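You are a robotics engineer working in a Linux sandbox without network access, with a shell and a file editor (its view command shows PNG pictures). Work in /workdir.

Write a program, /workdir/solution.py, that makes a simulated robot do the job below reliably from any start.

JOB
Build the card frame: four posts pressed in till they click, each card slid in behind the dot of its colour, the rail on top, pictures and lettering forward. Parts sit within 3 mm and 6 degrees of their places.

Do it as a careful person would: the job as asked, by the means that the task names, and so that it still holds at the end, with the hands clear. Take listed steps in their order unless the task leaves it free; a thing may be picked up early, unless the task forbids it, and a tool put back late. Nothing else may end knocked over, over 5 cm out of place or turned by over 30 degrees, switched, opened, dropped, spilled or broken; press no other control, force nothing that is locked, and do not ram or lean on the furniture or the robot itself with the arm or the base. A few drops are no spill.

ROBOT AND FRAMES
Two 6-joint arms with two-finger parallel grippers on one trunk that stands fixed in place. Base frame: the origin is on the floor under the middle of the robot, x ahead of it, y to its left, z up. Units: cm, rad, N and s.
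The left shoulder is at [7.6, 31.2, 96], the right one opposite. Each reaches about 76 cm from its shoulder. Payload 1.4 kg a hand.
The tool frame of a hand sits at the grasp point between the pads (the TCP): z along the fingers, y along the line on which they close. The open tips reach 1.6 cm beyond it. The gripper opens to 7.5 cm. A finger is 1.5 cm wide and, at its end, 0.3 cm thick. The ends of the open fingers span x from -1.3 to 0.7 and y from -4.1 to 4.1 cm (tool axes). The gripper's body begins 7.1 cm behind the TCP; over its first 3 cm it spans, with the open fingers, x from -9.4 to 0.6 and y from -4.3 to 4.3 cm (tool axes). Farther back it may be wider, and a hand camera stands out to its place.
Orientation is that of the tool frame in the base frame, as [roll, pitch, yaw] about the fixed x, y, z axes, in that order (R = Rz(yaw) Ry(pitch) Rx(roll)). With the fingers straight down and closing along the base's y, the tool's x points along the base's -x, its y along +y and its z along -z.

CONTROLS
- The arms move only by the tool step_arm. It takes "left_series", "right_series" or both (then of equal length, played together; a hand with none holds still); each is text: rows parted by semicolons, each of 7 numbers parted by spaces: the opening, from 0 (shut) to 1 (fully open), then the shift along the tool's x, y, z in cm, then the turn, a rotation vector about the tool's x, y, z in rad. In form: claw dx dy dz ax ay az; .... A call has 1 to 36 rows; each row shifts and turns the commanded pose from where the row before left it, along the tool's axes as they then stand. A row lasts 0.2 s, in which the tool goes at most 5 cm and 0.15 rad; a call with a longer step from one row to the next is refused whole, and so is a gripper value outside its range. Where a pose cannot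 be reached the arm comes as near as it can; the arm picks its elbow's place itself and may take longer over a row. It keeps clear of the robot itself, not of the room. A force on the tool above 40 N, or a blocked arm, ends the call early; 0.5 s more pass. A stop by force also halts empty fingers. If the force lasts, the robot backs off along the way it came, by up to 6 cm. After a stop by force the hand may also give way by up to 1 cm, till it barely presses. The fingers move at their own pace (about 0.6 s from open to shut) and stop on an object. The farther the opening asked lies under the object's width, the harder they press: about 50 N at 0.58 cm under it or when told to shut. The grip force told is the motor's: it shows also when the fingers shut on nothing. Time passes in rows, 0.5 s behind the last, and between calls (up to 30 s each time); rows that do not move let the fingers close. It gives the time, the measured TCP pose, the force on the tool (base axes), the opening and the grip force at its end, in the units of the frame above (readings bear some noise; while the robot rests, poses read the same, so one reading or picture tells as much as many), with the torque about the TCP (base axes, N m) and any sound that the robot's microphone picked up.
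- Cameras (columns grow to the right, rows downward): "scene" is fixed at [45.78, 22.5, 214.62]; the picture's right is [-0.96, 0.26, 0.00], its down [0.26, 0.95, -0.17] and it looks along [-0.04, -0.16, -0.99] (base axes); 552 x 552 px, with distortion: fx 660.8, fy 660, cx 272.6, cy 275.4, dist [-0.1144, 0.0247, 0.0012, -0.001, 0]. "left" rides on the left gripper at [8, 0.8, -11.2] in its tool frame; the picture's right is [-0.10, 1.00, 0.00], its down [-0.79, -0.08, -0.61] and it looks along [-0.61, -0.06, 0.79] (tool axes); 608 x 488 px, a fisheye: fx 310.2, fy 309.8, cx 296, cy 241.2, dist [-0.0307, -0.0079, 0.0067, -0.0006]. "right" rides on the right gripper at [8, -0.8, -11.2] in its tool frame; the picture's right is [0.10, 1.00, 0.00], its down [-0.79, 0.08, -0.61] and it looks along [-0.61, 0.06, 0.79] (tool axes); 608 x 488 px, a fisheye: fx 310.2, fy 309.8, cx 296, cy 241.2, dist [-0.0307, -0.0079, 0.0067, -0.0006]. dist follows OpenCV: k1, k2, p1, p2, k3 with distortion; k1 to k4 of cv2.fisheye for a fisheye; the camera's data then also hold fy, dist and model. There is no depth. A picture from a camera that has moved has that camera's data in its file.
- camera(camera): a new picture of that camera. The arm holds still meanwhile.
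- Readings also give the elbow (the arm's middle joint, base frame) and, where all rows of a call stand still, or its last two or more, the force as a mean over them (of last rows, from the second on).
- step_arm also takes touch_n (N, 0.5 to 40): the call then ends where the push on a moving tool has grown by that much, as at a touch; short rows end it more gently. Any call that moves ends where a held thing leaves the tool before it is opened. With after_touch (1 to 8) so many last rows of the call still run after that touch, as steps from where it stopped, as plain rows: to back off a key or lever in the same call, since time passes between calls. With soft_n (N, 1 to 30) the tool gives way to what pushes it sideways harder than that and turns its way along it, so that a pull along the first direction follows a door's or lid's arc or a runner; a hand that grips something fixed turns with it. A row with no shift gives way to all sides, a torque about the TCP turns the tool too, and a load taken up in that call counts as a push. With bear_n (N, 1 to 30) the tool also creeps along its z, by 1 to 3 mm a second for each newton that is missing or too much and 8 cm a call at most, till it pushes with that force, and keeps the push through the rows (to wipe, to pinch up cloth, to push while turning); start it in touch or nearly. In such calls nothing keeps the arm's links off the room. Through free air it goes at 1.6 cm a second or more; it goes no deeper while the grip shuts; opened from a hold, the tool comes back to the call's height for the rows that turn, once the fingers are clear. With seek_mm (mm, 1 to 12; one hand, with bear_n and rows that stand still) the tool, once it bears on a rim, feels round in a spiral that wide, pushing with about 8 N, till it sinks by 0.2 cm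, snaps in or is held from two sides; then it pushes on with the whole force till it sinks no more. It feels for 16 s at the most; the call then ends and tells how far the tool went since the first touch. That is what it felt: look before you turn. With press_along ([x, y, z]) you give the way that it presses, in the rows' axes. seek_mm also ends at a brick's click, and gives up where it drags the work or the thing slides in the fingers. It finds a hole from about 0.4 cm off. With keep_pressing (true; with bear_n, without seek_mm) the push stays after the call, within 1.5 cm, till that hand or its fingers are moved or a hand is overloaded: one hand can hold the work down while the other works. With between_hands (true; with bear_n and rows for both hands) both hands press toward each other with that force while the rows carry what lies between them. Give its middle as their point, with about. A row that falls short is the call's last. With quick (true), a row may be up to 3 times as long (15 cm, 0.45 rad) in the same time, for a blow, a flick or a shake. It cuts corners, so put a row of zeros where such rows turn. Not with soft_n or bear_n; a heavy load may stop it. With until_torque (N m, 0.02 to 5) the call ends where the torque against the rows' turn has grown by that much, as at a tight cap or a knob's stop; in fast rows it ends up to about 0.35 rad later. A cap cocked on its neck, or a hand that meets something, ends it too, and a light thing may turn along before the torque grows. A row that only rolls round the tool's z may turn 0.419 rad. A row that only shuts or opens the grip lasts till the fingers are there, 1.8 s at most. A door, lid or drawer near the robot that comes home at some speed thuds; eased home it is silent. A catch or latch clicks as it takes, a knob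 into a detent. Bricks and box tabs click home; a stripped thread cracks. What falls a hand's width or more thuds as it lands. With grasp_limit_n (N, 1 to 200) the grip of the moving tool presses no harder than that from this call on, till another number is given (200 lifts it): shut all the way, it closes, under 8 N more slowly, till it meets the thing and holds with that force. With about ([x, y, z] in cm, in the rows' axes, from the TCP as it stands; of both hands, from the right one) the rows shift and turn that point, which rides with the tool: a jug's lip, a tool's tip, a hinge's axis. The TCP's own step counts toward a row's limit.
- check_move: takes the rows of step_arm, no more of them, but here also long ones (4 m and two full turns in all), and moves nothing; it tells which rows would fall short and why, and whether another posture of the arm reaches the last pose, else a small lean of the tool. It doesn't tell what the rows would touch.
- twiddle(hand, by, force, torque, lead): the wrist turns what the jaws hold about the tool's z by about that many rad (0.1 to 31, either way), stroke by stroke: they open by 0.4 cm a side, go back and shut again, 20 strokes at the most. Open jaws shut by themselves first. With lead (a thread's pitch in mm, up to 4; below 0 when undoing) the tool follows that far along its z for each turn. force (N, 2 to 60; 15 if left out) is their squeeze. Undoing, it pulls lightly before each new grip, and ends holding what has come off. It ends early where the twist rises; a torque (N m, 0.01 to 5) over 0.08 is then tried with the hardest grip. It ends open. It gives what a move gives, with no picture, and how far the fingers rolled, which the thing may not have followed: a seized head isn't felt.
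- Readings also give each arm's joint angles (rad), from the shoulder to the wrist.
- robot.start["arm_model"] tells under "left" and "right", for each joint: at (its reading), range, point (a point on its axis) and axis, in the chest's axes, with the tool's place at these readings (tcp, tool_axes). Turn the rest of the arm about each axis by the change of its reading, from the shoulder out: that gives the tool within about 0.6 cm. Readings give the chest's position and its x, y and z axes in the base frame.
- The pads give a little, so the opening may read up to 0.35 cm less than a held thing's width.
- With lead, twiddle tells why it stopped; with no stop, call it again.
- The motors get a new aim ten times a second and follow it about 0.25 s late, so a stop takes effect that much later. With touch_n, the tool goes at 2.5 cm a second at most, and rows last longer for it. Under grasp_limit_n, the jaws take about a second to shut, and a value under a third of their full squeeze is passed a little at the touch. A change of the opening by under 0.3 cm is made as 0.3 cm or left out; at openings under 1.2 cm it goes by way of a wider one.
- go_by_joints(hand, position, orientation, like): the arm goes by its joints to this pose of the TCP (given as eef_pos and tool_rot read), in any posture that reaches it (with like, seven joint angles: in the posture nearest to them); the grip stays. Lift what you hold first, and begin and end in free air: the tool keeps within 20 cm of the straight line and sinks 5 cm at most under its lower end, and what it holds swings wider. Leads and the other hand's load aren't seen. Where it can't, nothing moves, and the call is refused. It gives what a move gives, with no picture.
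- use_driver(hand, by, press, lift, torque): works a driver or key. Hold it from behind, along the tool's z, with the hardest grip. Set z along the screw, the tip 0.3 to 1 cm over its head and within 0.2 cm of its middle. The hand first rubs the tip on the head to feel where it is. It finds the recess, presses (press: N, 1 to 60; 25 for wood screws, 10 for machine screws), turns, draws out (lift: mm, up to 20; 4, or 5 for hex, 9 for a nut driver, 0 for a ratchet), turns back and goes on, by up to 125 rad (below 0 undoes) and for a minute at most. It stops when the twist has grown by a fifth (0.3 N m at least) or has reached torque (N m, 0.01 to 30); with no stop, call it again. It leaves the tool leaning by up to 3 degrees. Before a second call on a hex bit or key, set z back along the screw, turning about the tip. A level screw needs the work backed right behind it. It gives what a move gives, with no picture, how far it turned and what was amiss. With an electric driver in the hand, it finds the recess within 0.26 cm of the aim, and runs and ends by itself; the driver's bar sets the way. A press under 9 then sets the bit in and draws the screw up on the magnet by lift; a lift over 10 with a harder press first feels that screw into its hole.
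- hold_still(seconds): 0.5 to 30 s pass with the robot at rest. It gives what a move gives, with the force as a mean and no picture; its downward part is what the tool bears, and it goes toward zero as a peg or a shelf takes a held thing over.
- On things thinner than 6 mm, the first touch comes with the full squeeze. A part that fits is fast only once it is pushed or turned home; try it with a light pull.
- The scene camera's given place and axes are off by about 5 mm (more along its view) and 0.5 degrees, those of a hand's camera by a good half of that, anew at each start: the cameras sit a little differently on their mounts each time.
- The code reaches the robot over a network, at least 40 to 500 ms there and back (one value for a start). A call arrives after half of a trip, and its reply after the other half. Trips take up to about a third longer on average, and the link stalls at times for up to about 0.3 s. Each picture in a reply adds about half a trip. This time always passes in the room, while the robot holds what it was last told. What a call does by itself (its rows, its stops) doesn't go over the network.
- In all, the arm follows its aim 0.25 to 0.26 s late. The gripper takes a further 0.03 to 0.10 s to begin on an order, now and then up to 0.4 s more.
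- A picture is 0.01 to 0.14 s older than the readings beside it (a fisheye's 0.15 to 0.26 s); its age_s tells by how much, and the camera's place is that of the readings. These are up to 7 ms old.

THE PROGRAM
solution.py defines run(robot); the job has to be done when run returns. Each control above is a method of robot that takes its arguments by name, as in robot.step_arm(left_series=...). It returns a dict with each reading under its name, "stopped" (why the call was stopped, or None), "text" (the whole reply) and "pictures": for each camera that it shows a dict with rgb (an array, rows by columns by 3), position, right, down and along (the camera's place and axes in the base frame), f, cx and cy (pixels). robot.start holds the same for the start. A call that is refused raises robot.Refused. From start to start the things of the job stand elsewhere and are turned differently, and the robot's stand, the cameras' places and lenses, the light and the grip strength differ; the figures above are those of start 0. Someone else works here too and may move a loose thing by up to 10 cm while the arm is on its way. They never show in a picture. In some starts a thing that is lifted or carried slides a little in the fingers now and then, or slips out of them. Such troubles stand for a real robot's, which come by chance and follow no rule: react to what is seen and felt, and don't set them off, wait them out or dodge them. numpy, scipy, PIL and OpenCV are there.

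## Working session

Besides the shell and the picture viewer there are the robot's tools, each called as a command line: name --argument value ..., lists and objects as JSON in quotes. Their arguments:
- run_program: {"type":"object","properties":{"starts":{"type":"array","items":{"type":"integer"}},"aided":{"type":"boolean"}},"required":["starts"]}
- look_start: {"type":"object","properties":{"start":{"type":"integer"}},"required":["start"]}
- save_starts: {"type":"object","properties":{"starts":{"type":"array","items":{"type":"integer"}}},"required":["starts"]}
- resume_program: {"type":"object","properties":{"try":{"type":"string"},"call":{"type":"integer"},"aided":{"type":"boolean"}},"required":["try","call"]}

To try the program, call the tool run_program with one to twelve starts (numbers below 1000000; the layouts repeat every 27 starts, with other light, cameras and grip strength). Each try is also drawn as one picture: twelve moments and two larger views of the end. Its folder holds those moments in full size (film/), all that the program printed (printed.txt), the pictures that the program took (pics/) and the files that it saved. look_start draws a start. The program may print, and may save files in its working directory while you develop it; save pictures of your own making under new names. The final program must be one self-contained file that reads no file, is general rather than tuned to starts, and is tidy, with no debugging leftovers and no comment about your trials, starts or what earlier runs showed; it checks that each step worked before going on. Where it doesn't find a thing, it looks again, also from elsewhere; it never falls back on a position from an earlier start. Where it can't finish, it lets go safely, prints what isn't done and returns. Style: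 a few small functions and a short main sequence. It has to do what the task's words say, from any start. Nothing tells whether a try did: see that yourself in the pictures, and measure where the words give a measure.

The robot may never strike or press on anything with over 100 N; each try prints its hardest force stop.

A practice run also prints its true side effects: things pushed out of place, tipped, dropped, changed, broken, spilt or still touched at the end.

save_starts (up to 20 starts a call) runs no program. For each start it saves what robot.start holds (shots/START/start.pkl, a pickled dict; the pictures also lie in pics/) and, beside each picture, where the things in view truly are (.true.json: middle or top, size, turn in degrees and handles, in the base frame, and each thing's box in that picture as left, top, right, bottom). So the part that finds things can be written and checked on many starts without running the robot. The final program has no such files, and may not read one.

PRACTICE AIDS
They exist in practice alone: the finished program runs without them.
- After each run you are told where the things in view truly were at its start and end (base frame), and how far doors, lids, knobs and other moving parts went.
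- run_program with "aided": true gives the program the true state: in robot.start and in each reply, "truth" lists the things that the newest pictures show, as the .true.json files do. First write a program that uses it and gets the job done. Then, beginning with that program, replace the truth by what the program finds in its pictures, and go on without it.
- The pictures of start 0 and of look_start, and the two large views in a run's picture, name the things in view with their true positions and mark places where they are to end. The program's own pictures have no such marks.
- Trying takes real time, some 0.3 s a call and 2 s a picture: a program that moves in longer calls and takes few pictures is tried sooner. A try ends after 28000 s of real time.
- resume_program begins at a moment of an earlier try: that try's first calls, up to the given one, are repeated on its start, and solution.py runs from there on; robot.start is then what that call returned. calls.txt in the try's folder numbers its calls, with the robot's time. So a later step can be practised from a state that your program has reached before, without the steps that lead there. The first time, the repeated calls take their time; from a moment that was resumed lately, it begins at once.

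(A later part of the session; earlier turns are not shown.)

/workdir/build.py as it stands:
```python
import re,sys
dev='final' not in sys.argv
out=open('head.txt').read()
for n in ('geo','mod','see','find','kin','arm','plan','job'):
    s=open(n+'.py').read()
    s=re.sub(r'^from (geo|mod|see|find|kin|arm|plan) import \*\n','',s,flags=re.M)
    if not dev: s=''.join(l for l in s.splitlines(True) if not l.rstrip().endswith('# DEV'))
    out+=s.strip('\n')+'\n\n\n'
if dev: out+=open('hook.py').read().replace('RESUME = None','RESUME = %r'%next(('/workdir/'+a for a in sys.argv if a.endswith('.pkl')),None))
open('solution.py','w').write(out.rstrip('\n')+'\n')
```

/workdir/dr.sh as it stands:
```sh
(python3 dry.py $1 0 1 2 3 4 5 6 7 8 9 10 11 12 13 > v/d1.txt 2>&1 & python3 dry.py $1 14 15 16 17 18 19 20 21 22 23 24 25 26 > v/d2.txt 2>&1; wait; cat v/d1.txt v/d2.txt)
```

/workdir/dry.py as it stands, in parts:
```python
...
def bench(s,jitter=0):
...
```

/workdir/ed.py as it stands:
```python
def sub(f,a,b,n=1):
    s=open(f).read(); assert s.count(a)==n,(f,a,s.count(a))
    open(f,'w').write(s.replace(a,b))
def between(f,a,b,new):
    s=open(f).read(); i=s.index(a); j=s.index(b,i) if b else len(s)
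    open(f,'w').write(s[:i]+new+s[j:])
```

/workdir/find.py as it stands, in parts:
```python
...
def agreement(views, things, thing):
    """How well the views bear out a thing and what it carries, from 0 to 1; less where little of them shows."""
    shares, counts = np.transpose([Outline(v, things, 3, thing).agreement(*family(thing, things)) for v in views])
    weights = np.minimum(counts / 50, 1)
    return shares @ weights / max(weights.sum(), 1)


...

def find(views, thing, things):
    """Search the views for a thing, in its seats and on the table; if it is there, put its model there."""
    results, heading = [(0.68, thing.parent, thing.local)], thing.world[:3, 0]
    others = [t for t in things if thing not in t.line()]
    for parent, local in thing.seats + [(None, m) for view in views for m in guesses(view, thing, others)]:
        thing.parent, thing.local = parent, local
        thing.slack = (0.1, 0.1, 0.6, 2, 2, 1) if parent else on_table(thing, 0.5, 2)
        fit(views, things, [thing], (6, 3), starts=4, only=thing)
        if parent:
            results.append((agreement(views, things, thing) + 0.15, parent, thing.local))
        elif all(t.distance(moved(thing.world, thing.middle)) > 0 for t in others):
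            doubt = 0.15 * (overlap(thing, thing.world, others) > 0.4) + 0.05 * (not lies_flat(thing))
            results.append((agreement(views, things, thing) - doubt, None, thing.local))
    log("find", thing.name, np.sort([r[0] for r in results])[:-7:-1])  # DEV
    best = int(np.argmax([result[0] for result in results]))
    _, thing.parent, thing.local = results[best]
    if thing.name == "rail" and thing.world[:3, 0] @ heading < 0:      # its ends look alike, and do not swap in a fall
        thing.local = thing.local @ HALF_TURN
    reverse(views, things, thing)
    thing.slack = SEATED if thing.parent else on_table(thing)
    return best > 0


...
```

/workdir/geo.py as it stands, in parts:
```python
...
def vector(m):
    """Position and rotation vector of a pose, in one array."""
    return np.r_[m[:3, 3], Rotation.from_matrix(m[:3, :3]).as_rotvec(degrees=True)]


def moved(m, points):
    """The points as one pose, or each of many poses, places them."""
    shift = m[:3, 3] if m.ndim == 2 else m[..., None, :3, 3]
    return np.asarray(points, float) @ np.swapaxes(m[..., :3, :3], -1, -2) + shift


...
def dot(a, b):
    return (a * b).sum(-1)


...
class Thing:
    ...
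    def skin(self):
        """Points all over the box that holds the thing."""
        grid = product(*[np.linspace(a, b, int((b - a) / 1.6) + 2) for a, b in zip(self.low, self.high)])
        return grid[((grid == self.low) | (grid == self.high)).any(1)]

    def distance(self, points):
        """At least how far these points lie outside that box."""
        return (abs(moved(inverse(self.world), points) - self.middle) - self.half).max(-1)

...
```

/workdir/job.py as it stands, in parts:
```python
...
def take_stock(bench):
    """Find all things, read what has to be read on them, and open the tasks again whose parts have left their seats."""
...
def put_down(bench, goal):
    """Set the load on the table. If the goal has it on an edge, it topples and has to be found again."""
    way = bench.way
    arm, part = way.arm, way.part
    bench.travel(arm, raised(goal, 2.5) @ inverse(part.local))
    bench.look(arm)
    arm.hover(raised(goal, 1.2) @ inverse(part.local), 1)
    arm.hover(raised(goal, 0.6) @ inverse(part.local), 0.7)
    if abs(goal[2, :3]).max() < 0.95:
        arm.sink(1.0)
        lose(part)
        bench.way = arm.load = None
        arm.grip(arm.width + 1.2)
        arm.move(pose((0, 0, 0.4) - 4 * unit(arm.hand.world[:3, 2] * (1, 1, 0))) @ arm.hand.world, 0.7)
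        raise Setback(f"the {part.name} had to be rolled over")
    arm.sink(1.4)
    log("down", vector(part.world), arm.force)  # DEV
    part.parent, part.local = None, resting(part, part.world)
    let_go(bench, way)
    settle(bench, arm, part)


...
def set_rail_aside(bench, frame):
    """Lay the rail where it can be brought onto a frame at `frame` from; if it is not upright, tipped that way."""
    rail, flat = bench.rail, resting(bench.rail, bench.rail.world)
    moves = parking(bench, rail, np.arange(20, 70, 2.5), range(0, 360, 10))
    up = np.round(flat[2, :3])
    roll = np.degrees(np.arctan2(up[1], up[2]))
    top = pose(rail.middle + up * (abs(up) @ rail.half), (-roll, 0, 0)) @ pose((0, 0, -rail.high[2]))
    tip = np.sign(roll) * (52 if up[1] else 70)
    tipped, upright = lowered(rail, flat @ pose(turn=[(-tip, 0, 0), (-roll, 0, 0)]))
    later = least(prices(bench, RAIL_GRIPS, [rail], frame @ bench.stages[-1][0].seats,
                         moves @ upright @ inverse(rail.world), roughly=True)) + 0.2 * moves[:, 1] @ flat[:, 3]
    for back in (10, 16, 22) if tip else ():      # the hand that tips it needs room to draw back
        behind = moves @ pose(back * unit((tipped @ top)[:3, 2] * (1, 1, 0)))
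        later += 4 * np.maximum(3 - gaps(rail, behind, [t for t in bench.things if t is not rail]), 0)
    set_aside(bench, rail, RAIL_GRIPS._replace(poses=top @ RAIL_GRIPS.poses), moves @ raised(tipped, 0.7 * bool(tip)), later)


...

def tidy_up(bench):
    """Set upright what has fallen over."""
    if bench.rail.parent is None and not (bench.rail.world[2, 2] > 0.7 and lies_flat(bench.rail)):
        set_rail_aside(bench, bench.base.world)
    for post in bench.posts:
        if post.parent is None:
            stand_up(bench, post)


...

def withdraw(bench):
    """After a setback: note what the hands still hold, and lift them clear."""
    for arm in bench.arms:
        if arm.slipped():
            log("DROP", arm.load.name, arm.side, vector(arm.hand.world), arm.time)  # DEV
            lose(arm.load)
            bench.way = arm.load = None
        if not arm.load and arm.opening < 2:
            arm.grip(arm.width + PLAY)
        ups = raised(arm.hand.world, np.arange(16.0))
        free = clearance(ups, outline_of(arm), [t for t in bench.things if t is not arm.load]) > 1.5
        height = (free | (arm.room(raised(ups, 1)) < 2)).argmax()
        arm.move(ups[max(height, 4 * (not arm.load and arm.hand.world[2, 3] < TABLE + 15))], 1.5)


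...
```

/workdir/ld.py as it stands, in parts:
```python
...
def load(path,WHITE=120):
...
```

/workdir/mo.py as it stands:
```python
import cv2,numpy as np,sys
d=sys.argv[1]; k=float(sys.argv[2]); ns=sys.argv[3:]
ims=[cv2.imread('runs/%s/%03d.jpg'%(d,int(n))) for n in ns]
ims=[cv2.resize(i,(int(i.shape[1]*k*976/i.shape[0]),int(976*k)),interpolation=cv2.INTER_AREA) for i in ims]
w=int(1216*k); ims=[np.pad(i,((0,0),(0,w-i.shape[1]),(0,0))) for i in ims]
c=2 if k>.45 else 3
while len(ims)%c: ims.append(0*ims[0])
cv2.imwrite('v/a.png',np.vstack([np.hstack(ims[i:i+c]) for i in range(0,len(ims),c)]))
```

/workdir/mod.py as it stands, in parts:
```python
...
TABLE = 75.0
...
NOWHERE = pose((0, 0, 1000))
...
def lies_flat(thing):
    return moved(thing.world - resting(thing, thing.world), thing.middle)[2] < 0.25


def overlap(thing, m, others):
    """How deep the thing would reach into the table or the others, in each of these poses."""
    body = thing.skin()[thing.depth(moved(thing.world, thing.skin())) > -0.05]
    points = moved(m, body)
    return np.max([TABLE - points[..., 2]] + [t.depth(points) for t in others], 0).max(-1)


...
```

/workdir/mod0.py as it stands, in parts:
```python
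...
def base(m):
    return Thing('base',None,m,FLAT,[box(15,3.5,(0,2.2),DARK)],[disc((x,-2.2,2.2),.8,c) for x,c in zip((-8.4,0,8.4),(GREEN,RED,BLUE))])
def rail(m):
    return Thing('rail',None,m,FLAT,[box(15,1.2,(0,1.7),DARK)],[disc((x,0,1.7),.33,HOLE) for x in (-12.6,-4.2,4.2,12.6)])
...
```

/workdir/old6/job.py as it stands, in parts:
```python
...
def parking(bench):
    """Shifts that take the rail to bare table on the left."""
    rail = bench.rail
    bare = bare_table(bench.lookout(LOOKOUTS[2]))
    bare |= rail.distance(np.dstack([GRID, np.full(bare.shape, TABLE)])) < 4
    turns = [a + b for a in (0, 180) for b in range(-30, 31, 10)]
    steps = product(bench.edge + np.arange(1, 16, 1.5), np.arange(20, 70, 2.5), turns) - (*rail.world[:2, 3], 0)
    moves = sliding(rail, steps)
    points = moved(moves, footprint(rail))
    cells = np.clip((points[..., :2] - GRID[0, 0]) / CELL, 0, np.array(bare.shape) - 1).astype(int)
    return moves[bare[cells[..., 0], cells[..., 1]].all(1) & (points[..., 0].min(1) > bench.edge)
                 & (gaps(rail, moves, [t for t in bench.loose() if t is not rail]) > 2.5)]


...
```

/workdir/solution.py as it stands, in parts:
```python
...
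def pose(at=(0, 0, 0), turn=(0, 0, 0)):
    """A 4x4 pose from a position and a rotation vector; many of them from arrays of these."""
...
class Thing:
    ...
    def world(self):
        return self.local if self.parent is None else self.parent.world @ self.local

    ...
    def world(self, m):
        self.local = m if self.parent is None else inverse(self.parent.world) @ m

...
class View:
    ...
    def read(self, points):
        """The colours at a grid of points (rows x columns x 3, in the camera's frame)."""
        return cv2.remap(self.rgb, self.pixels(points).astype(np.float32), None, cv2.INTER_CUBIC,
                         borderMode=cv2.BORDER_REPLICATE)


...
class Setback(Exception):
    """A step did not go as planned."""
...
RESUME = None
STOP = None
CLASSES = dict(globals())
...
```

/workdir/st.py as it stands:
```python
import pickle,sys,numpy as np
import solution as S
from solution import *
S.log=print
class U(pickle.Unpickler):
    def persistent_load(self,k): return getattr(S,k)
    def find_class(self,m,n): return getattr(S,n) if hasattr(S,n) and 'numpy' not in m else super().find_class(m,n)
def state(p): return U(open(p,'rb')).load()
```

```bash
cd /workdir && time B=-0.6 sh dr.sh 210 | cut -c1-220
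```

```text
0 L7 park(49 45 -77:0) B(39 -1 -8:7) L0 L1 L12 | R1/20 R1/20 R20/30 | L0/20 | 9s
1 L0 L0 L0 L5 | park(37 52 72:0) B(33 1 0:0) R0/15 R0/20 R6/25 | L0/15 | 8s
2 L0 L0 L2 L12 | park(40 52 -62:0) B(33 4 0:0) R0/20 R1/20 R17/30 | L0/15 | 8s
3 L0 L0 L3 L12 | park(46 55 54:0) B(38 7 8:0) C(48 -18 -18:0) R16/30 L1/20 R2/20 R16/30 | L0/15 | 9s
4 L2 L0 B(40 -4 -8:0) L4 L16 | R0/20 R1/20 R6/25 | R9/20 | 4s
5 L8 park(45 42 58:0) B(37 0 8:8) L0 L0 L7 | R1/15 R1/20 R9/25 | L0/15 | 9s
6 L8 park(50 42 -69:0) B(39 0 0:8) L0 L1 L11 | R0/20 R1/20 R20/30 | L0/15 | 10s
7 R1 L0 R13 R20 | R13/-5 R13/-5 R14/-5 | R0/15 | 3s
8 L0 park(41 47 54:0) B(33 2 0:0) L0 L0 L0 | R0/15 R0/20 R6/25 | L0/15 | 8s
9 L14 park(52 42 -62:3) B(42 -4 -8:14) L0 L7 L20 | C(50 -28 -24:1) R2/20 R3/20 R81/30 | L5/25 | 12s
10 L0 L0 L1 L7 | park(43 55 56:0) B(34 2 0:0) R0/15 R0/20 R15/25 | L0/15 | 9s
11 R3 R7 B(47 -16 0:0) L8 R17 | R7/25 R20/30 R23/-15 | R52/15 | 6s
12 L3 park(47 50 -62:0) B(38 -2 -8:4) L0 L2 L13 | C(44 -25 12:1) R1/20 R1/20 R6/25 | L0/20 | 10s
13 L8 B(41 -6 -8:1) L0 L8 L20 | R1/15 R1/20 R8/25 | R0/15 | 5s
14 L5 park(48 47 -57:0) B(42 -3 8:6) L0 L5 L18 | R1/20 R2/20 R70/30 | L3/20 | 12s
15 L12 park(49 42 -62:0) B(39 -6 -8:8) L0 L6 L27 | B(39 -8 0:0) C(43 -31 -24:1) R1/20 R2/15 R4/20 | L4/25 | 11s
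16 L3 park(45 52 -62:0) B(38 -3 -8:3) L0 L3 L14 | C(45 -25 18:0) R2/20 R2/20 R5/25 | L0/20 | 10s
17 R7 park(41 40 -58:0) B(37 -2 -24:0) L0 L0 L3 | R0/15 R1/15 R7/25 | L0/20 | 9s
18 L0 L0 L3 L13 | park(41 47 62:0) B(35 -2 0:0) R0/15 R0/20 R4/25 | L0/15 | 8s
19 L8 park(49 47 -66:0) B(42 -7 0:8) L0 L13 L27 | C(47 -31 -12:2) R2/20 R2/20 R7/25 | L7/25 | 10s
20 L8 L4 B(42 -8 24:2) L13 R25 | R3/20 R4/20 R14/25 | R4/10 | 4s
21 R0 L0 R12 R20 | R1/20 R2/15 R2/20 | R0/15 | 3s
22 L4 L0 park(41 45 64:0) B(32 1 0:0) L0 L0 | R1/15 R1/15 R8/25 | L0/15 | 9s
23 L14 park(51 47 53:0) B(43 -1 8:14) L0 L4 L17 | C(49 -26 -24:0) R6/25 L67/30 R2/20 R5/25 | L4/20 | 10s
24 R2 L2 L8 R15 | R2/15 R4/15 R5/20 | R0/15 | 4s
25 L8 park(47 45 110:0) B(38 -1 -15:8) L0 L1 L12 | R1/20 R1/20 R17/30 | L0/15 | 10s
26 L16 park(43 37 66:1) B(38 -14 -15:5) L0 R19 B(38 -9 0:0) R30 | B(38 -14 0:0) C(45 -38 -24:2) R1/20 R1/15 R3/20 | L10/30 | 12s
real	1m52.529s
user	3m39.557s
sys	0m1.606s
```

```bash
cd /workdir; grep -nE " (24[45]|26[56])\.[0-9]" runs/038_start41/calls.txt | cut -c1-140; head -3 runs/038_start41/calls.txt | cut -c1-200; echo; grep -nE " 11[34]\.[0-9]" runs/038_start80/calls.txt | cut -c1-140
```

```text
144:144 245.3 s step_arm
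155:155 265.2 s step_arm
156:156 266.6 s step_arm
1 0.8 s step_arm
2 1.6 s step_arm
3 4.5 s step_arm

54:54 114.5 s step_arm
```

```bash
cd /workdir && python3 build.py runs/038_start41/state_266.pkl && python3 -c "
from st import *
b=state('runs/038_start41/state_266.pkl'); print(hasattr(b,'back'), b.setbacks, [(t.name,t.parent and t.parent.name) for t in b.things])"
```

```text
Traceback (most recent call last):
  File "<string>", line 3, in <module>
    b=state('runs/038_start41/state_266.pkl'); print(hasattr(b,'back'), b.setbacks, [(t.name,t.parent and t.parent.name) for t in b.things])
  File "/workdir/st.py", line 8, in state
    def state(p): return U(open(p,'rb')).load()
                         ~~~~~~~~~~~~~~~~~~~~^^
_pickle.UnpicklingError: NEWOBJ class argument must be a type, not function
```

resume_program --try "038_start41" --call 156 --aided true

```text
start 41: the program ran to its end; ended at 676 s after 252 calls; force stops 0; side effects: none; picture: runs/039_start41/film.png
truly, at the start (base frame, cm): frame base middle [52.5, 1.1, 76.1], turned -103.0 degrees; prize card middle [53.3, -27.3, 81.1], turned -87.0 degrees; prize card middle [47.2, -25.1, 81.1], turned -87.0 degrees; prize card middle [41.3, -27.8, 81.1], turned -87.0 degrees; frame rail middle [40.9, -0.1, 75.8], turned -87.0 degrees; grooved post middle [43.7, 33.5, 82.4], turned -109.0 degrees; grooved post middle [53.1, 30.2, 82.4], turned -109.0 degrees; grooved post middle [41.9, 28.2, 82.4], turned -109.0 degrees; grooved post middle [51.3, 24.9, 82.4], turned -109.0 degrees; card holder middle [47.3, -26.3, 76.3], turned -87.0 degrees; block battery middle [63.5, -13.5, 75.8], turned -90.0 degrees; post holder middle [47.5, 29.2, 76.1], turned -109.0 degrees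; plastic drawer tag middle [62.0, -23.0, 75.3], turned -90.0 degrees; battery tester test button middle [67.7, -4.0, 77.8], slid to -0.0 (shut 0.0, open 0.3); tag printer clear button middle [67.4, -23.2, 78.8], slid to -0.0 (shut 0.0, open 0.3); block battery middle [68.5, -13.5, 75.8], turned -90.0 degrees
truly, at the end (base frame, cm): frame base middle [40.8, -2.7, 76.1], turned -86.0 degrees; prize card middle [40.3, 5.6, 82.3], turned -86.0 degrees; prize card middle [40.9, -2.7, 82.3], turned -86.0 degrees; prize card middle [41.4, -11.0, 82.3], turned -86.0 degrees; frame rail middle [40.9, -2.6, 88.5], turned -86.0 degrees; grooved post middle [41.7, -15.2, 82.5], turned 94.0 degrees; grooved post middle [39.9, 9.9, 82.5], turned -86.0 degrees; grooved post middle [41.1, -6.8, 82.5], turned -86.0 degrees; grooved post middle [40.5, 1.5, 82.5], turned -86.0 degrees; card holder middle [46.4, -27.3, 76.3], turned -104.0 degrees; post holder middle [47.5, 29.2, 76.1], turned -109.0 degrees
truly, parts that move: battery tester test button slides from 0 (shut) to 3 (open) mm: -0 at the start, -0 to -0 on the way, -0 at the end; tag printer clear button slides from 0 (shut) to 3 (open) mm: -0 at the start, -0 to -0 on the way, -0 at the end; paint mixer run button slides from 0 (shut) to 3 (open) mm: -0 at the start, -0 to -0 on the way, -0 at the end; tag printer print button slides from 0 (shut) to 3 (open) mm: -0 at the start, -0 to -0 on the way, -0 at the end; tag printer o button slides from 0 (shut) to 3 (open) mm: -0 at the start, -0 to -0 on the way, -0 at the end; tag printer m button slides from 0 (shut) to 3 (open) mm: -0 at the start, -0 to -0 on the way, -0 at the end; tag printer r button slides from 0 (shut) to 3 (open) mm: -0 at the start, -0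 to -0 on the way, -0 at the end; tag printer s button slides from 0 (shut) to 3 (open) mm: -0 at the start, -0 to -0 on the way, -0 at the end
```

```bash
cd /workdir && python3 sm.py 039; grep -E "^(find|ends|STAND|ASIDE)" runs/039_start41/log.txt | cut -c1-200; cat runs/039_start41/printed.txt | tail; python3 build.py runs/038_start80/state_114.pkl
```

```text
runs/039_start41 | ASIDE post | STAND. | P4.2 r p2: | P12.6 l p14:.. | DRAG card | B8.4 r p3:. z-0.05 t523 | R-0.0 r p4:. z-0.07 t567 | G-8.4 r p36:. z-0.08 t615 | RAIL0.0 l p1: h.58.. z0.01 t663
find post [0.86 0.85 0.84 0.7  0.68 0.63]
ends 0.94 0.53
ASIDE post 660 [ 40.45 -55.19  75.85 -63.12  73.01  63.12] 25.0 23.92716825791756 right [ -1.     0.     8.   127.28  -0.   127.28]
ends 0.92 0.38
ends 0.92 0.40
ends 0.74 0.31
STAND [ 40.48 -55.23  75.85 -63.    73.08  63.  ] [40.98 -7.14 77.2  -0.   -0.   93.93] 25.612389572679945 right [ -1.   0.   8.   0. 110.   0.]
ends 0.94 0.17
ends 0.92 0.12
```

resume_program --try "038_start80" --call 54 --aided true

```text
start 80: the program ran to its end; ended at 414 s after 134 calls; force stops 0; side effects: none; picture: runs/040_start80/film.png
truly, at the start (base frame, cm): frame base middle [53.3, -9.5, 76.1], turned -75.0 degrees; prize card middle [54.9, -36.5, 81.1], turned -81.0 degrees; prize card middle [48.6, -35.2, 81.1], turned -81.0 degrees; prize card middle [43.1, -38.5, 81.1], turned -81.0 degrees; frame rail middle [38.1, -10.6, 75.8], turned -93.0 degrees; grooved post middle [45.0, 24.2, 82.4], turned -118.0 degrees; grooved post middle [53.8, 19.5, 82.4], turned -118.0 degrees; grooved post middle [42.4, 19.2, 82.4], turned -118.0 degrees; grooved post middle [51.2, 14.6, 82.4], turned -118.0 degrees; card holder middle [48.8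, -36.3, 76.3], turned -81.0 degrees; block battery middle [63.5, -23.5, 75.8], turned -90.0 degrees; plastic drawer tag middle [62.0, -33.0, 75.3], turned -90.0 degrees; battery tester test button middle [67.7, -14.0, 77.8], slid to -0.0 (shut 0.0, open 0.3); tag printer clear button middle [67.4, -33.2, 78.8], slid to -0.0 (shut 0.0, open 0.3); block battery middle [68.5, -23.5, 75.8], turned -90.0 degrees; plastic drawer tag middle [62.0, -41.0, 75.3], turned -90.0 degrees
truly, at the end (base frame, cm): frame base middle [44.2, 44.9, 77.0], turned 80.0 degrees; prize card middle [54.9, -36.5, 81.1], turned -81.0 degrees; prize card middle [48.6, -35.2, 81.1], turned -81.0 degrees; prize card middle [43.1, -38.5, 81.1], turned -81.0 degrees; frame rail middle [50.2, 58.9, 75.8], turned -43.0 degrees; grooved post middle [45.0, 24.2, 82.4], turned -118.0 degrees; grooved post middle [53.4, 21.7, 82.6], turned -118.0 degrees; grooved post middle [43.2, 40.4, 83.1], turned -100.0 degrees; grooved post middle [51.1, 16.4, 82.6], turned -118.0 degrees; card holder middle [48.8, -36.3, 76.3], turned -81.0 degrees; post holder middle [48.1, 19.4, 76.1], turned -118.0 degrees
truly, parts that move: battery tester test button slides from 0 (shut) to 3 (open) mm: -0 at the start, -0 to -0 on the way, -0 at the end; tag printer clear button slides from 0 (shut) to 3 (open) mm: -0 at the start, -0 to -0 on the way, -0 at the end; paint mixer run button slides from 0 (shut) to 3 (open) mm: -0 at the start, -0 to -0 on the way, -0 at the end; mixer cup turns from 0 (shut) to 360 (open) degrees: 0 at the start, 0 to 0 on the way, 0 at the end; paint mixer battery cover turns from 0 (shut) to 110 (open) degrees: -0 at the start, -0 to -0 on the way, -0 at the end
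Setback: the rail is not where it was
Setback: the rail had to be rolled over
Setback: the left hand does not get to its goal
Setback: the left hand does not get to its goal
Setback: the rail had to be rolled over
Setback: there is no room to set the rail aside
Setback: the rail is not where it was
Setback: there is no room to set the rail aside
Not done: a post, a post, a post, the green card, the red card, the blue card, the rail
```

```bash
cd /workdir && cut -c1-260 runs/040_start80/log.txt | head -70
```

```text
DROP rail left [ 35.44  -7.37  91.9  121.22 113.52 -20.74] 114.5
TRUTH [('base', 53.3, -9.5, 76.1, -75.0, 0), ('card', 54.9, -36.5, 81.1, -81.0, 0), ('card', 48.6, -35.2, 81.1, -81.0, 0), ('card', 43.1, -38.5, 81.1, -81.0, 0), ('rail', 43.1, -9.6, 75.8, -96.0, 180), ('post', 45.0, 24.2, 82.4, -118.0, 0), ('post', 53.8, 19.5
find rail [0.98 0.98 0.71 0.71 0.68 0.68]
look 1 None t0 0.88 1325
look 2 r t128 0.92 1283 jump [ 0.02 -0.08  0.05 -0.02  0.2   0.1 ]
plate -1 49 42 0.23672867 0.22323473
KEEP state_128.pkl
look 3 l t133 0.86 993 jump [-0.05 -0.1   0.02 -0.01 -0.07 -0.22]
ASIDE rail 996 [  48.43   67.5    77.41 -103.77  -42.05   29.44] 93.65794468312208 57.717540022111734 left [ -4.    -0.    -0.3   31.26   0.   177.27]
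look 4 l t144 0.76 504 rail 0.49 109 s0.44 (rail 0.49 109) jump [ 0.14 -0.1   0.2   0.06 -0.14  0.35]
miss [-0.1  -0.32  0.89 -0.12  0.37  0.29]
look 5 l t146 0.71 389 rail 0.43 112 s0.37 (rail 0.43 112) jump [-0.21 -0.06 -0.09  0.16  0.16 -0.34]
SETBACK the rail is not where it was
KEEP state_146.pkl
TRUTH [('base', 53.3, -9.5, 76.1, -75.0, 0), ('card', 54.9, -36.5, 81.1, -81.0, 0), ('card', 48.6, -35.2, 81.1, -81.0, 0), ('card', 43.1, -38.5, 81.1, -81.0, 0), ('rail', 43.1, -9.6, 75.8, -96.0, 180), ('post', 45.0, 24.2, 82.4, -118.0, 0), ('post', 53.8, 19.5
find rail [0.98 0.98 0.98 0.72 0.72 0.69]
look 6 None t0 0.88 1327
look 7 r t160 0.91 1279 jump [ 0.02 -0.06  0.02 -0.05 -0.04  0.09]
plate -1 49 42 0.25753367 0.24197483
KEEP state_160.pkl
look 8 l t166 0.85 979 jump [-0.02 -0.05 -0.01  0.07 -0.02  0.11]
ASIDE rail 1004 [  48.5    57.49   77.41 -105.9    34.23  -23.97] 93.59574933379054 55.70850599880054 left [ -4.    -0.    -0.3   31.26   0.   177.27]
look 9 l t176 0.73 486 rail 0.50 110 s0.45 jump [-0.24 -0.09 -0.12  0.14  0.1  -0.18]
miss [-0.53 -0.1   0.56 -0.11  0.81  0.08]
miss [-0.    0.    0.07 -0.11 -0.07 -0.13]
look 10 l t181 0.74 382 rail 0.41 112 s0.35 (rail 0.41 112) jump [ 0.06 -0.02  0.04 -0.    0.13 -0.22]
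miss [ 0.15 -0.14  0.33 -0.46 -0.34  0.05]
width 2.36
look 11 l t187 0.78 356 jump [-0.02  0.02  0.    0.02 -0.14  0.1 ]
grasp off [ 0.09 -0.01  0.13 -0.09  0.08 -0.15]
hold 0.29 0.85 6 SLID [-0.17 -0.01  0.49 -0.09  5.72 -0.15]
look 12 l t198 0.91 91 rail 0.91 91 s0.87 jump [-0.  0. -0. -0. -0. -0.]
SETBACK the rail had to be rolled over
KEEP state_210.pkl
TRUTH [('base', 53.3, -9.5, 76.1, -75.0, 0), ('card', 54.9, -36.5, 81.1, -81.0, 0), ('card', 48.6, -35.2, 81.1, -81.0, 0), ('card', 43.1, -38.5, 81.1, -81.0, 0), ('rail', 49.4, 58.6, 75.8, -39.0, 180), ('post', 45.0, 24.2, 82.4, -118.0, 0), ('post', 53.8, 19.5
find rail [0.7  0.7  0.68 0.68 0.67 0.55]
look 13 None t0 0.86 1092
look 14 r t223 0.81 1063 (rail 0.37 141) jump [-0.05  0.04  0.01  0.02 -0.07 -0.05]
plate -1 0 0 nan nan
plate 1 49 42 0.3534269 0.2904958
KEEP state_223.pkl
look 15 l t229 0.81 888 (rail 0.37 46) jump [-0.09 -0.02  0.13 -0.04  0.11 -0.09]
ASIDE rail 144 [ 40.13  49.83  76.44  26.54  34.72 100.83] 71.89300662700353 54.18542917622291 left [  -8.      1.5     0.85  -33.83  107.28 -107.28]
look 16 l t238 0.76 461 rail 0.63 76 s0.63 jump [ 0.08  0.03  0.05 -0.2  -0.48  0.19]
miss [ 0.02 -0.44  1.33  0.14 -2.58  0.06]
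miss [ 0.25 -0.78  2.32 -2.1  -1.59 -0.45]
miss [ 0.6  -0.65  2.25 -2.08 -2.03 -0.47]
miss [ 0.75 -0.64  2.13 -2.26 -2.49 -0.42]
miss [ 1.26 -0.52  2.06 -2.17 -3.22  0.44]
SETBACK the left hand does not get to its goal
KEEP state_250.pkl
TRUTH [('base', 50.9, -7.2, 76.1, -77.0, 0), ('card', 54.9, -36.5, 81.1, -81.0, 0), ('card', 48.6, -35.2, 81.1, -81.0, 0), ('card', 43.1, -38.5, 81.1, -81.0, 0), ('rail', 49.4, 58.6, 75.8, -39.0, 180), ('post', 45.0, 24.2, 82.4, -118.0, 0), ('post', 53.8, 19.5
find base [0.74 0.68 0.48 0.33 0.3  0.28]
find rail [0.69 0.68 0.67 0.65 0.65 0.52]
look 17 None t0 0.86 1102
look 18 r t266 0.86 989 (rail 0.24 61) jump [-0.08 -0.15 -0.07  0.02  0.01  0.02]
plate -1 49 42 0.33605474 0.2916407
KEEP state_266.pkl
look 19 l t271 0.82 1017 (rail 0.45 79) jump [ 0.05 -0.05 -0.25 -0.06  0.04 -0.1 ]
ASIDE rail 16 [38.63 45.01 76.44 29.35 30.42 88.33] 74.6289938663752 33.605459131967514 left [  -8.      1.5     0.85  -33.83  107.28 -107.28]
look 20 l t279 0.81 146 rail 0.30 21 s0.39 (rail 0.30 21) jump [-0.1   0.08  0.06  0.37 -0.31  0.68]
miss [-4.24  3.28 -4.19  7.62 10.08  2.74]
miss [-4.1   3.25 -4.62  7.89 10.53  2.28]
miss [-3.37  2.76 -4.19  6.92  8.93  0.74]
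miss [-2.05  1.68 -3.7   4.43  5.86  0.02]
miss [ 0.29 -0.95 -1.37 -0.57 -0.7  -1.46]
SETBACK the left hand does not get to its goal
KEEP state_291.pkl
TRUTH [('base', 52.3, -9.2, 76.1, -82.0, 0), ('card', 54.9, -36.5, 81.1, -81.0, 0), ('card', 48.6, -35.2, 81.1, -81.0, 0), ('card', 43.1, -38.5, 81.1, -81.0, 0), ('rail', 49.4, 58.6, 75.8, -39.0, 180), ('post', 45.0, 24.2, 82.4, -118.0, 0), ('post', 53.8, 19.5
find base [0.75 0.68 0.37 0.21 0.17 0.17]
```

View /workdir/runs/040_start80/film.png

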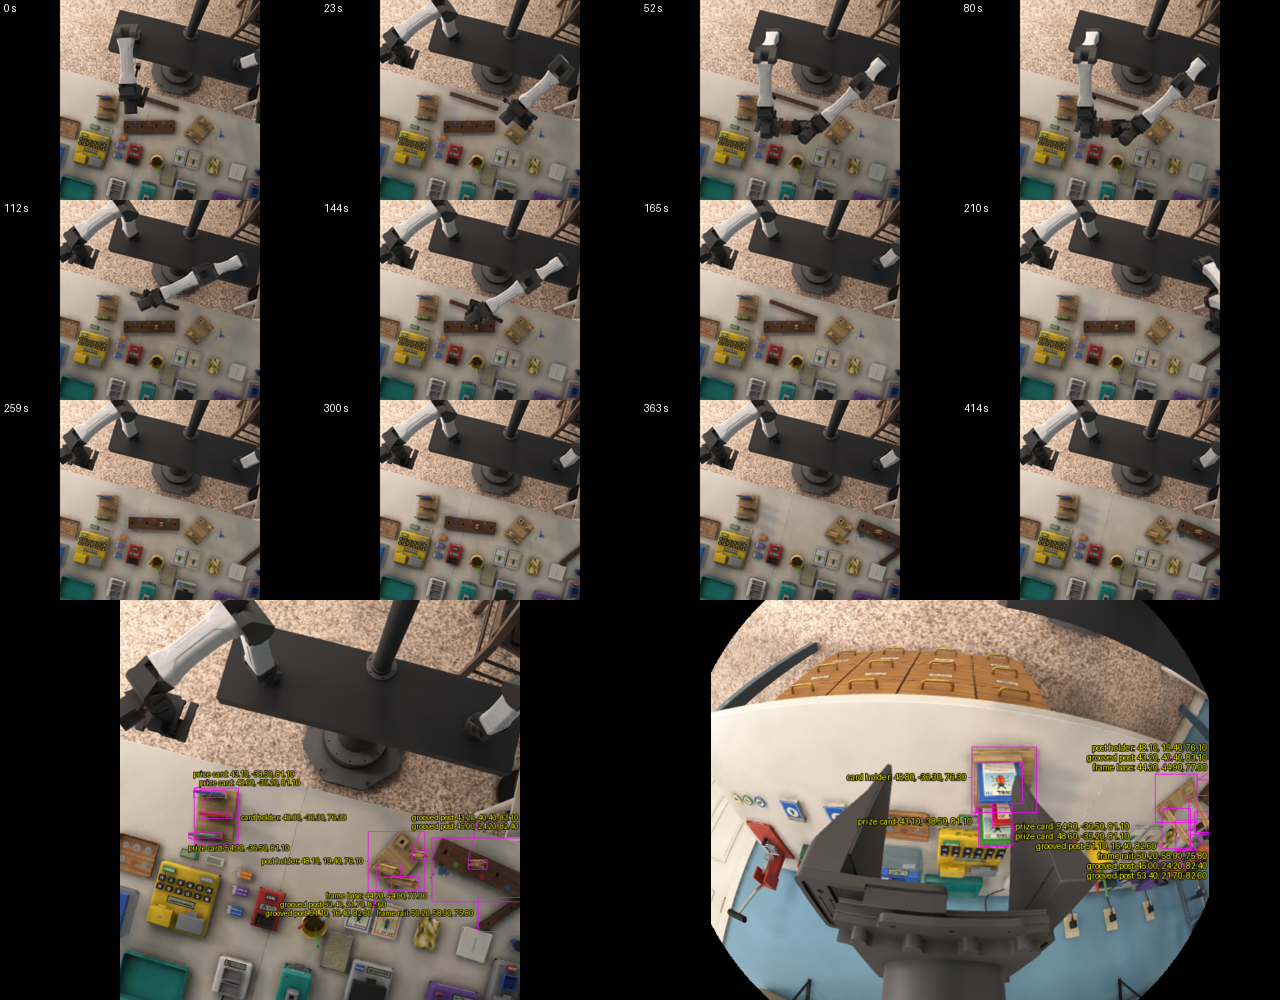

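```bash
cd /workdir && python3 mo.py 040_start80 .55 4 5 13 14
```

```text
(no output)
```

View /workdir/v/a.png

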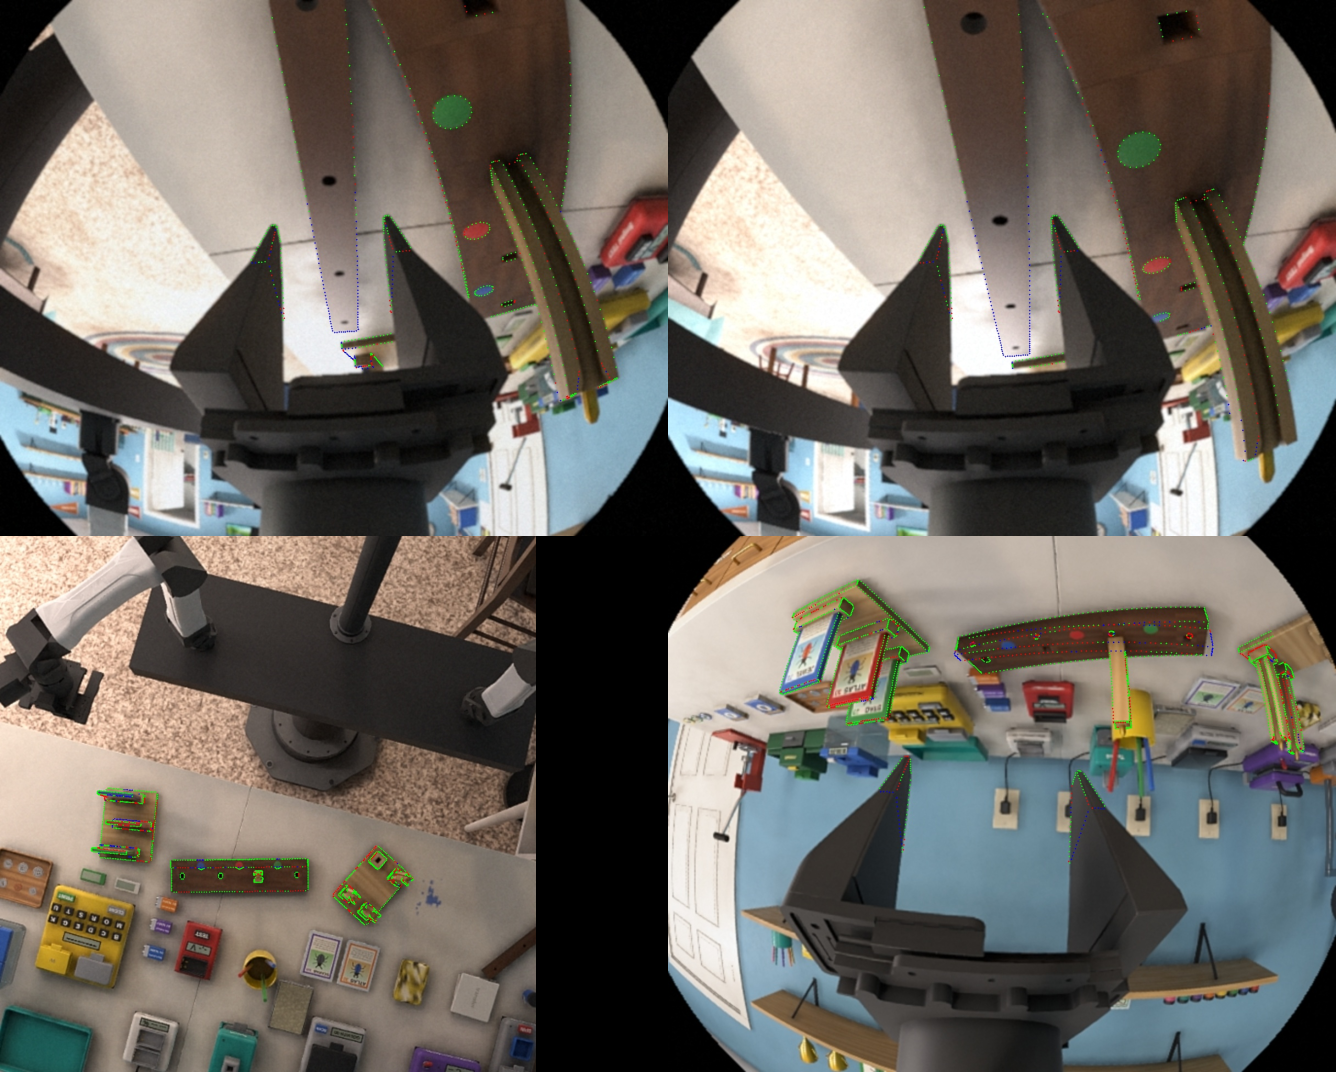

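```bash
cd /workdir && cat > e7.py <<'EOF'
from ed import *
sub('find.py','''def find(views, thing, things):''','''def doubt(thing, others):
    """What speaks against a loose thing's place: it reaches into others, lies on them, or hardly stands out from them."""
    under = moved(thing.world, thing.skin()) * (1, 1, 0) + (0, 0, TABLE)
    merged = [t.distance(under) < 0.7 for t in others if t.parent is None and t.solids[0].stuff == thing.solids[0].stuff]
    return np.dot((0.15, 0.05, 0.2), (overlap(thing, thing.world, others) > 0.4, not lies_flat(thing),
                                      np.any(merged, 0).mean() > 0.7))


def find(views, thing, things):''')
sub('find.py','''            doubt = 0.15 * (overlap(thing, thing.world, others) > 0.4) + 0.05 * (not lies_flat(thing))
            results.append((agreement(views, things, thing) - doubt, None, thing.local))''','''            results.append((agreement(views, things, thing) - doubt(thing, others), None, thing.local))''')
EOF
python3 e7.py && python3 build.py && cat > t50.py <<'EOF'
from ld import *
import find as F, sys
F.log=print
for n in (1,13,17):
    b=load('runs/040_start80/%03d.pkl'%n)
    h=b.rail.world; b.rail.local=NOWHERE@h
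    print(n, find([b.view], b.rail, b.things), vector(b.rail.world))
EOF
python3 t50.py; python3 build.py runs/038_start80/state_114.pkl
```

```text
find rail [0.98 0.98 0.71 0.71 0.68 0.68]
1 True [ 42.62  -9.37  75.    -0.    -0.   -95.94]
find rail [0.68 0.5  0.5  0.48 0.47 0.35]
13 False [  51.05   -9.82 1077.87   79.27  -55.63  -61.29]
find rail [0.68 0.49 0.47 0.45 0.45 0.32]
17 False [  46.93   -7.86 1077.92  -72.03   62.62  -56.81]
```

resume_program --try "038_start80" --call 54 --aided true

```text
start 80: the program ran to its end; ended at 1039 s after 466 calls; force stops 0; side effects: none; picture: runs/041_start80/film.png
truly, at the start (base frame, cm): frame base middle [53.3, -9.5, 76.1], turned -75.0 degrees; prize card middle [54.9, -36.5, 81.1], turned -81.0 degrees; prize card middle [48.6, -35.2, 81.1], turned -81.0 degrees; prize card middle [43.1, -38.5, 81.1], turned -81.0 degrees; frame rail middle [38.1, -10.6, 75.8], turned -93.0 degrees; grooved post middle [45.0, 24.2, 82.4], turned -118.0 degrees; grooved post middle [53.8, 19.5, 82.4], turned -118.0 degrees; grooved post middle [42.4, 19.2, 82.4], turned -118.0 degrees; grooved post middle [51.2, 14.6, 82.4], turned -118.0 degrees; card holder middle [48.8, -36.3, 76.3], turned -81.0 degrees; block battery middle [63.5, -23.5, 75.8], turned -90.0 degrees; plastic drawer tag middle [62.0, -33.0, 75.3], turned -90.0 degrees; battery tester test button middle [67.7, -14.0, 77.8], slid to -0.0 (shut 0.0, open 0.3); tag printer clear button middle [67.4, -33.2, 78.8], slid to -0.0 (shut 0.0, open 0.3); block battery middle [68.5, -23.5, 75.8], turned -90.0 degrees; plastic drawer tag middle [62.0, -41.0, 75.3], turned -90.0 degrees
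truly, at the end (base frame, cm): frame base middle [38.0, -10.3, 76.1], turned -87.0 degrees; prize card middle [37.7, -2.0, 82.3], turned -87.0 degrees; prize card middle [38.0, -10.3, 82.3], turned -87.0 degrees; prize card middle [38.5, -18.8, 82.3], turned -87.0 degrees; frame rail middle [38.1, -10.3, 88.5], turned -87.0 degrees; grooved post middle [38.3, -14.5, 82.5], turned 93.0 degrees; grooved post middle [37.4, 2.3, 82.5], turned -87.0 degrees; grooved post middle [37.8, -6.1, 82.5], turned 93.0 degrees; grooved post middle [38.7, -22.9, 82.5], turned -88.0 degrees; card holder middle [48.8, -36.3, 76.3], turned -81.0 degrees
truly, parts that move: battery tester test button slides from 0 (shut) to 3 (open) mm: -0 at the start, -0 to -0 on the way, -0 at the end; tag printer clear button slides from 0 (shut) to 3 (open) mm: -0 at the start, -0 to -0 on the way, -0 at the end; paint mixer run button slides from 0 (shut) to 3 (open) mm: -0 at the start, -0 to -0 on the way, -0 at the end; mixer cup turns from 0 (shut) to 360 (open) degrees: 0 at the start, 0 to 0 on the way, 0 at the end; paint mixer battery cover turns from 0 (shut) to 110 (open) degrees: -0 at the start, -0 to -0 on the way, -0 at the end; tag printer m button slides from 0 (shut) to 3 (open) mm: -0 at the start, -0 to -0 on the way, -0 at the end; tag printer print button slides from 0 (shut) to 3 (open) mm: -0 at the start, -0 to -0 on the way, -0 at the end; tag printer o button slides from 0 (shut) to 3 (open) mm: -0 at the start, -0 to -0 on the way, -0 at the end
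Setback: the rail is not where it was
Setback: the rail had to be rolled over
Setback: the rail had to be rolled over
Setback: the rail had to be rolled over
Setback: the rail had to be rolled over
Setback: the rail had to be rolled over
Setback: the left hand does not get to its goal
```

```bash
cd /workdir; grep -E "^(find|plate|ASIDE|SETBACK|TRUTH|hold|miss|width)" runs/041_start80/log.txt | sed -E "s/^TRUTH.*\('rail', ([^)]*)\).*/TRUTH rail \1/" | cut -c1-200 | head -80
```

```text
TRUTH rail 43.1, -9.6, 75.8, -96.0, 180
find rail [0.99 0.99 0.72 0.72 0.68 0.68]
plate -1 49 42 0.19348982 0.18518086
ASIDE rail 1002 [  48.43   67.51   77.41 -103.77  -42.04   29.44] 93.64007192462387 57.72494015731372 left [ -4.    -0.    -0.3   31.26   0.   177.27]
miss [ 0.05 -0.16  0.81 -0.15  0.33  0.27]
SETBACK the rail is not where it was
TRUTH rail 43.1, -9.6, 75.8, -96.0, 180
find rail [0.99 0.98 0.98 0.71 0.71 0.69]
plate -1 0 0 nan nan
plate 1 49 42 0.24783997 0.23794086
ASIDE rail 988 [ 48.45  40.    77.41 103.76  42.09  29.48] 89.82643086930035 52.220587677008524 left [  -4.      0.     -0.3   -31.26    0.   -177.27]
miss [-0.15 -0.23  0.79 -0.1   0.29  0.09]
miss [ 0.03  0.1  -0.17  0.2   0.18  0.09]
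width 2.36
hold 0.48 0.63 6
SETBACK the rail had to be rolled over
TRUTH []
find rail [0.92 0.92 0.79 0.79 0.68 0.64]
plate -1 0 0 nan nan
plate 1 49 42 0.29454 0.13357024
ASIDE rail 1080 [ 45.47  37.45  77.41 100.55  51.54  36.09] 78.80397217198362 51.689726174358235 left [  -2.      0.     -0.3    -7.85    0.   -179.83]
miss [ 0.23 -0.37  1.21  0.13 -0.74 -0.17]
miss [ 0.09  0.01  0.18 -0.07 -0.97 -0.14]
miss [-0.09  0.03 -0.02 -0.05 -0.08 -0.04]
width 2.32
SETBACK the rail had to be rolled over
TRUTH []
find rail [0.9  0.9  0.75 0.74 0.71 0.71]
plate -1 0 0 nan nan
plate 1 49 42 0.29584983 0.12724404
ASIDE rail 1050 [  48.46   57.51   77.41 -105.96   33.96  -23.78] 78.19962428092907 55.67786620595723 left [  0.   -0.   -0.3   0.    0.  180. ]
miss [ 0.07  0.13  0.62 -1.03 -0.81  0.09]
miss [ 0.12  0.04 -0.02 -0.31 -0.28  0.02]
width 2.32
SETBACK the rail had to be rolled over
TRUTH rail 48.1, 55.7, 75.8, -48.0, 180
find rail [0.68 0.5  0.5  0.49 0.49 0.47]
find rail [0.68 0.4  0.31 0.28 0.28 0.08]
find rail [0.87 0.87 0.68 0.58 0.58 0.42]
plate -1 49 42 0.17999513 0.20568188
ASIDE rail 970 [44.03 37.54 77.41 97.56 58.87 41.22] 80.04365604389646 51.77814721001192 left [   0.     0.    -0.3   -0.     0.  -180. ]
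miss [ 0.27 -0.12  0.5   0.41 -1.67  0.02]
miss [ 0.25 -0.02  0.21  0.19 -0.42 -0.03]
width 2.3
SETBACK the rail had to be rolled over
TRUTH rail 44.4, 37.3, 76.2, 62.0, 90
find rail [0.86 0.86 0.68 0.67 0.67 0.67]
plate -1 0 0 nan nan
plate 1 49 42 0.2110361 0.20460093
ASIDE rail 1046 [40.16 37.71 76.44 32.69 24.05 69.86] 31.732127073088186 51.87991758691189 left [  -2.      1.5     0.85   -5.45  124.72 -124.72]
miss [-0.3  -0.65  1.08 -0.43  0.24  0.25]
miss [-0.08 -0.19  0.32 -0.53 -0.5  -0.43]
miss [-0.1  -0.02 -0.04 -0.23  0.21  0.36]
width 1.64
SETBACK the rail had to be rolled over
TRUTH rail 42.4, 36.9, 75.8, 77.0, 0
find rail [0.94 0.94 0.78 0.78 0.72 0.72]
plate -1 0 0 nan nan
plate 1 49 42 0.16018371 0.15387554
miss [ 0.5  -0.82 -0.36 -0.87  0.55  0.43]
miss [ 0.54 -0.29 -0.68 -0.7  -0.08 -0.22]
miss [ 0.04  0.04 -0.15 -0.38  0.14 -0.11]
miss [ 0.1   0.04  0.18 -0.03 -0.01 -0.2 ]
width 1.62
miss [-0.39 -0.55  1.37 -0.4  -0.62  0.47]
miss [ 0.17  0.12  0.83 -0.21 -1.21  0.23]
miss [-0.06  0.12  0.01  0.12  0.11  0.06]
width 1.64
miss [ 0.01 -0.32  0.44  0.36 -0.7   0.09]
miss [ 0.05 -0.12  0.34 -0.35 -0.09  0.08]
width 1.91
miss [-0.32 -0.25  0.25 -0.05  0.87 -0.66]
miss [ 0.04  0.15 -0.08 -0.11 -0.08  0.06]
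width 1.91
hold 0.68 0.83 6
hold 0.66 0.81 6
hold 0.68 0.83 6
miss [-0.27 -0.4  -0.1   0.25  0.32 -0.03]
miss [ 0.09 -0.01  0.33  0.2  -0.23 -0.21]
width 1.62
```

```bash
cd /workdir && cat > e8.py <<'EOF'
from ed import *
sub('job.py','''        raise Setback(f"the {part.name} had to be rolled over")
''','''        withdraw(bench)
        return take_stock(bench)
''')
sub('job.py','''    top = pose(rail.middle + up * (abs(up) @ rail.half), (-roll, 0, 0)) @ pose((0, 0, -rail.high[2]))
    tip = np.sign(roll) * (52 if up[1] else 70)
''','''    tip, shallower = (70, 0.45) if up[2] < 0 else (52 * np.sign(roll), 0)    # no finger may get far under it
    top = pose(rail.middle + up * (abs(up) @ rail.half + shallower), (-roll, 0, 0)) @ pose((0, 0, -rail.high[2]))
''')
sub('job.py','''    if bench.rail.parent is None and not (bench.rail.world[2, 2] > 0.7 and lies_flat(bench.rail)):
        set_rail_aside(bench, bench.base.world)
''','''    rail = bench.rail
    for attempt in itertools.count():
        if rail.parent or (rail.world[2, 2] > 0.7 and lies_flat(rail)):
            break
        if attempt > 5:
            raise Setback("the rail does not come upright")
        set_rail_aside(bench, bench.base.world)
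''')
EOF
python3 e8.py; python3 - <<'EOF'
import numpy as np
for u in ([0,0,-1],[0,-0.0,-1]): print(np.degrees(np.arctan2(np.round(u[1]),u[2])))
EOF
python3 build.py runs/038_start80/state_114.pkl; sed -i 's/^STOP = None/STOP = "xx"/' solution.py
python3 - <<'EOF'
s=open('/workdir/solution.py').read()
s=s.replace("        tidy_up(bench)\n","        tidy_up(bench)\n        raise Setback('xx')\n")
open('/workdir/solution.py','w').write(s)
EOF
```

```text
180.0
-180.0
```

resume_program --try "038_start80" --call 54 --aided true

```text
start 80: the program ran to its end; ended at 318 s after 95 calls; force stops 0; side effects: none; picture: runs/042_start80/film.png
truly, at the start (base frame, cm): frame base middle [53.3, -9.5, 76.1], turned -75.0 degrees; prize card middle [54.9, -36.5, 81.1], turned -81.0 degrees; prize card middle [48.6, -35.2, 81.1], turned -81.0 degrees; prize card middle [43.1, -38.5, 81.1], turned -81.0 degrees; frame rail middle [38.1, -10.6, 75.8], turned -93.0 degrees; grooved post middle [45.0, 24.2, 82.4], turned -118.0 degrees; grooved post middle [53.8, 19.5, 82.4], turned -118.0 degrees; grooved post middle [42.4, 19.2, 82.4], turned -118.0 degrees; grooved post middle [51.2, 14.6, 82.4], turned -118.0 degrees; card holder middle [48.8, -36.3, 76.3], turned -81.0 degrees; block battery middle [63.5, -23.5, 75.8], turned -90.0 degrees; plastic drawer tag middle [62.0, -33.0, 75.3], turned -90.0 degrees; battery tester test button middle [67.7, -14.0, 77.8], slid to -0.0 (shut 0.0, open 0.3); tag printer clear button middle [67.4, -33.2, 78.8], slid to -0.0 (shut 0.0, open 0.3); block battery middle [68.5, -23.5, 75.8], turned -90.0 degrees; plastic drawer tag middle [62.0, -41.0, 75.3], turned -90.0 degrees
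truly, at the end (base frame, cm): frame base middle [53.3, -9.5, 76.1], turned -75.0 degrees; prize card middle [54.9, -36.5, 81.1], turned -81.0 degrees; prize card middle [48.6, -35.2, 81.1], turned -81.0 degrees; prize card middle [43.1, -38.5, 81.1], turned -81.0 degrees; frame rail middle [49.4, 35.5, 76.5], turned 39.0 degrees; grooved post middle [45.0, 24.2, 82.4], turned -118.0 degrees; grooved post middle [53.8, 19.5, 82.4], turned -118.0 degrees; grooved post middle [52.2, -5.5, 82.5], turned 105.0 degrees; grooved post middle [51.2, 14.6, 82.4], turned -118.0 degrees; card holder middle [48.8, -36.3, 76.3], turned -81.0 degrees; post holder middle [48.1, 19.4, 76.1], turned -118.0 degrees; transfer coaster middle [66.5, 48.0, 76.0], turned -3.0 degrees; transfer coaster middle [66.5, 48.0, 75.3], turned 3.0 degrees
truly, parts that move: battery tester test button slides from 0 (shut) to 3 (open) mm: -0 at the start, -0 to -0 on the way, -0 at the end; tag printer clear button slides from 0 (shut) to 3 (open) mm: -0 at the start, -0 to -0 on the way, -0 at the end; paint mixer run button slides from 0 (shut) to 3 (open) mm: -0 at the start, -0 to -0 on the way, -0 at the end
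Setback: the rail is not where it was
Setback: xx
```

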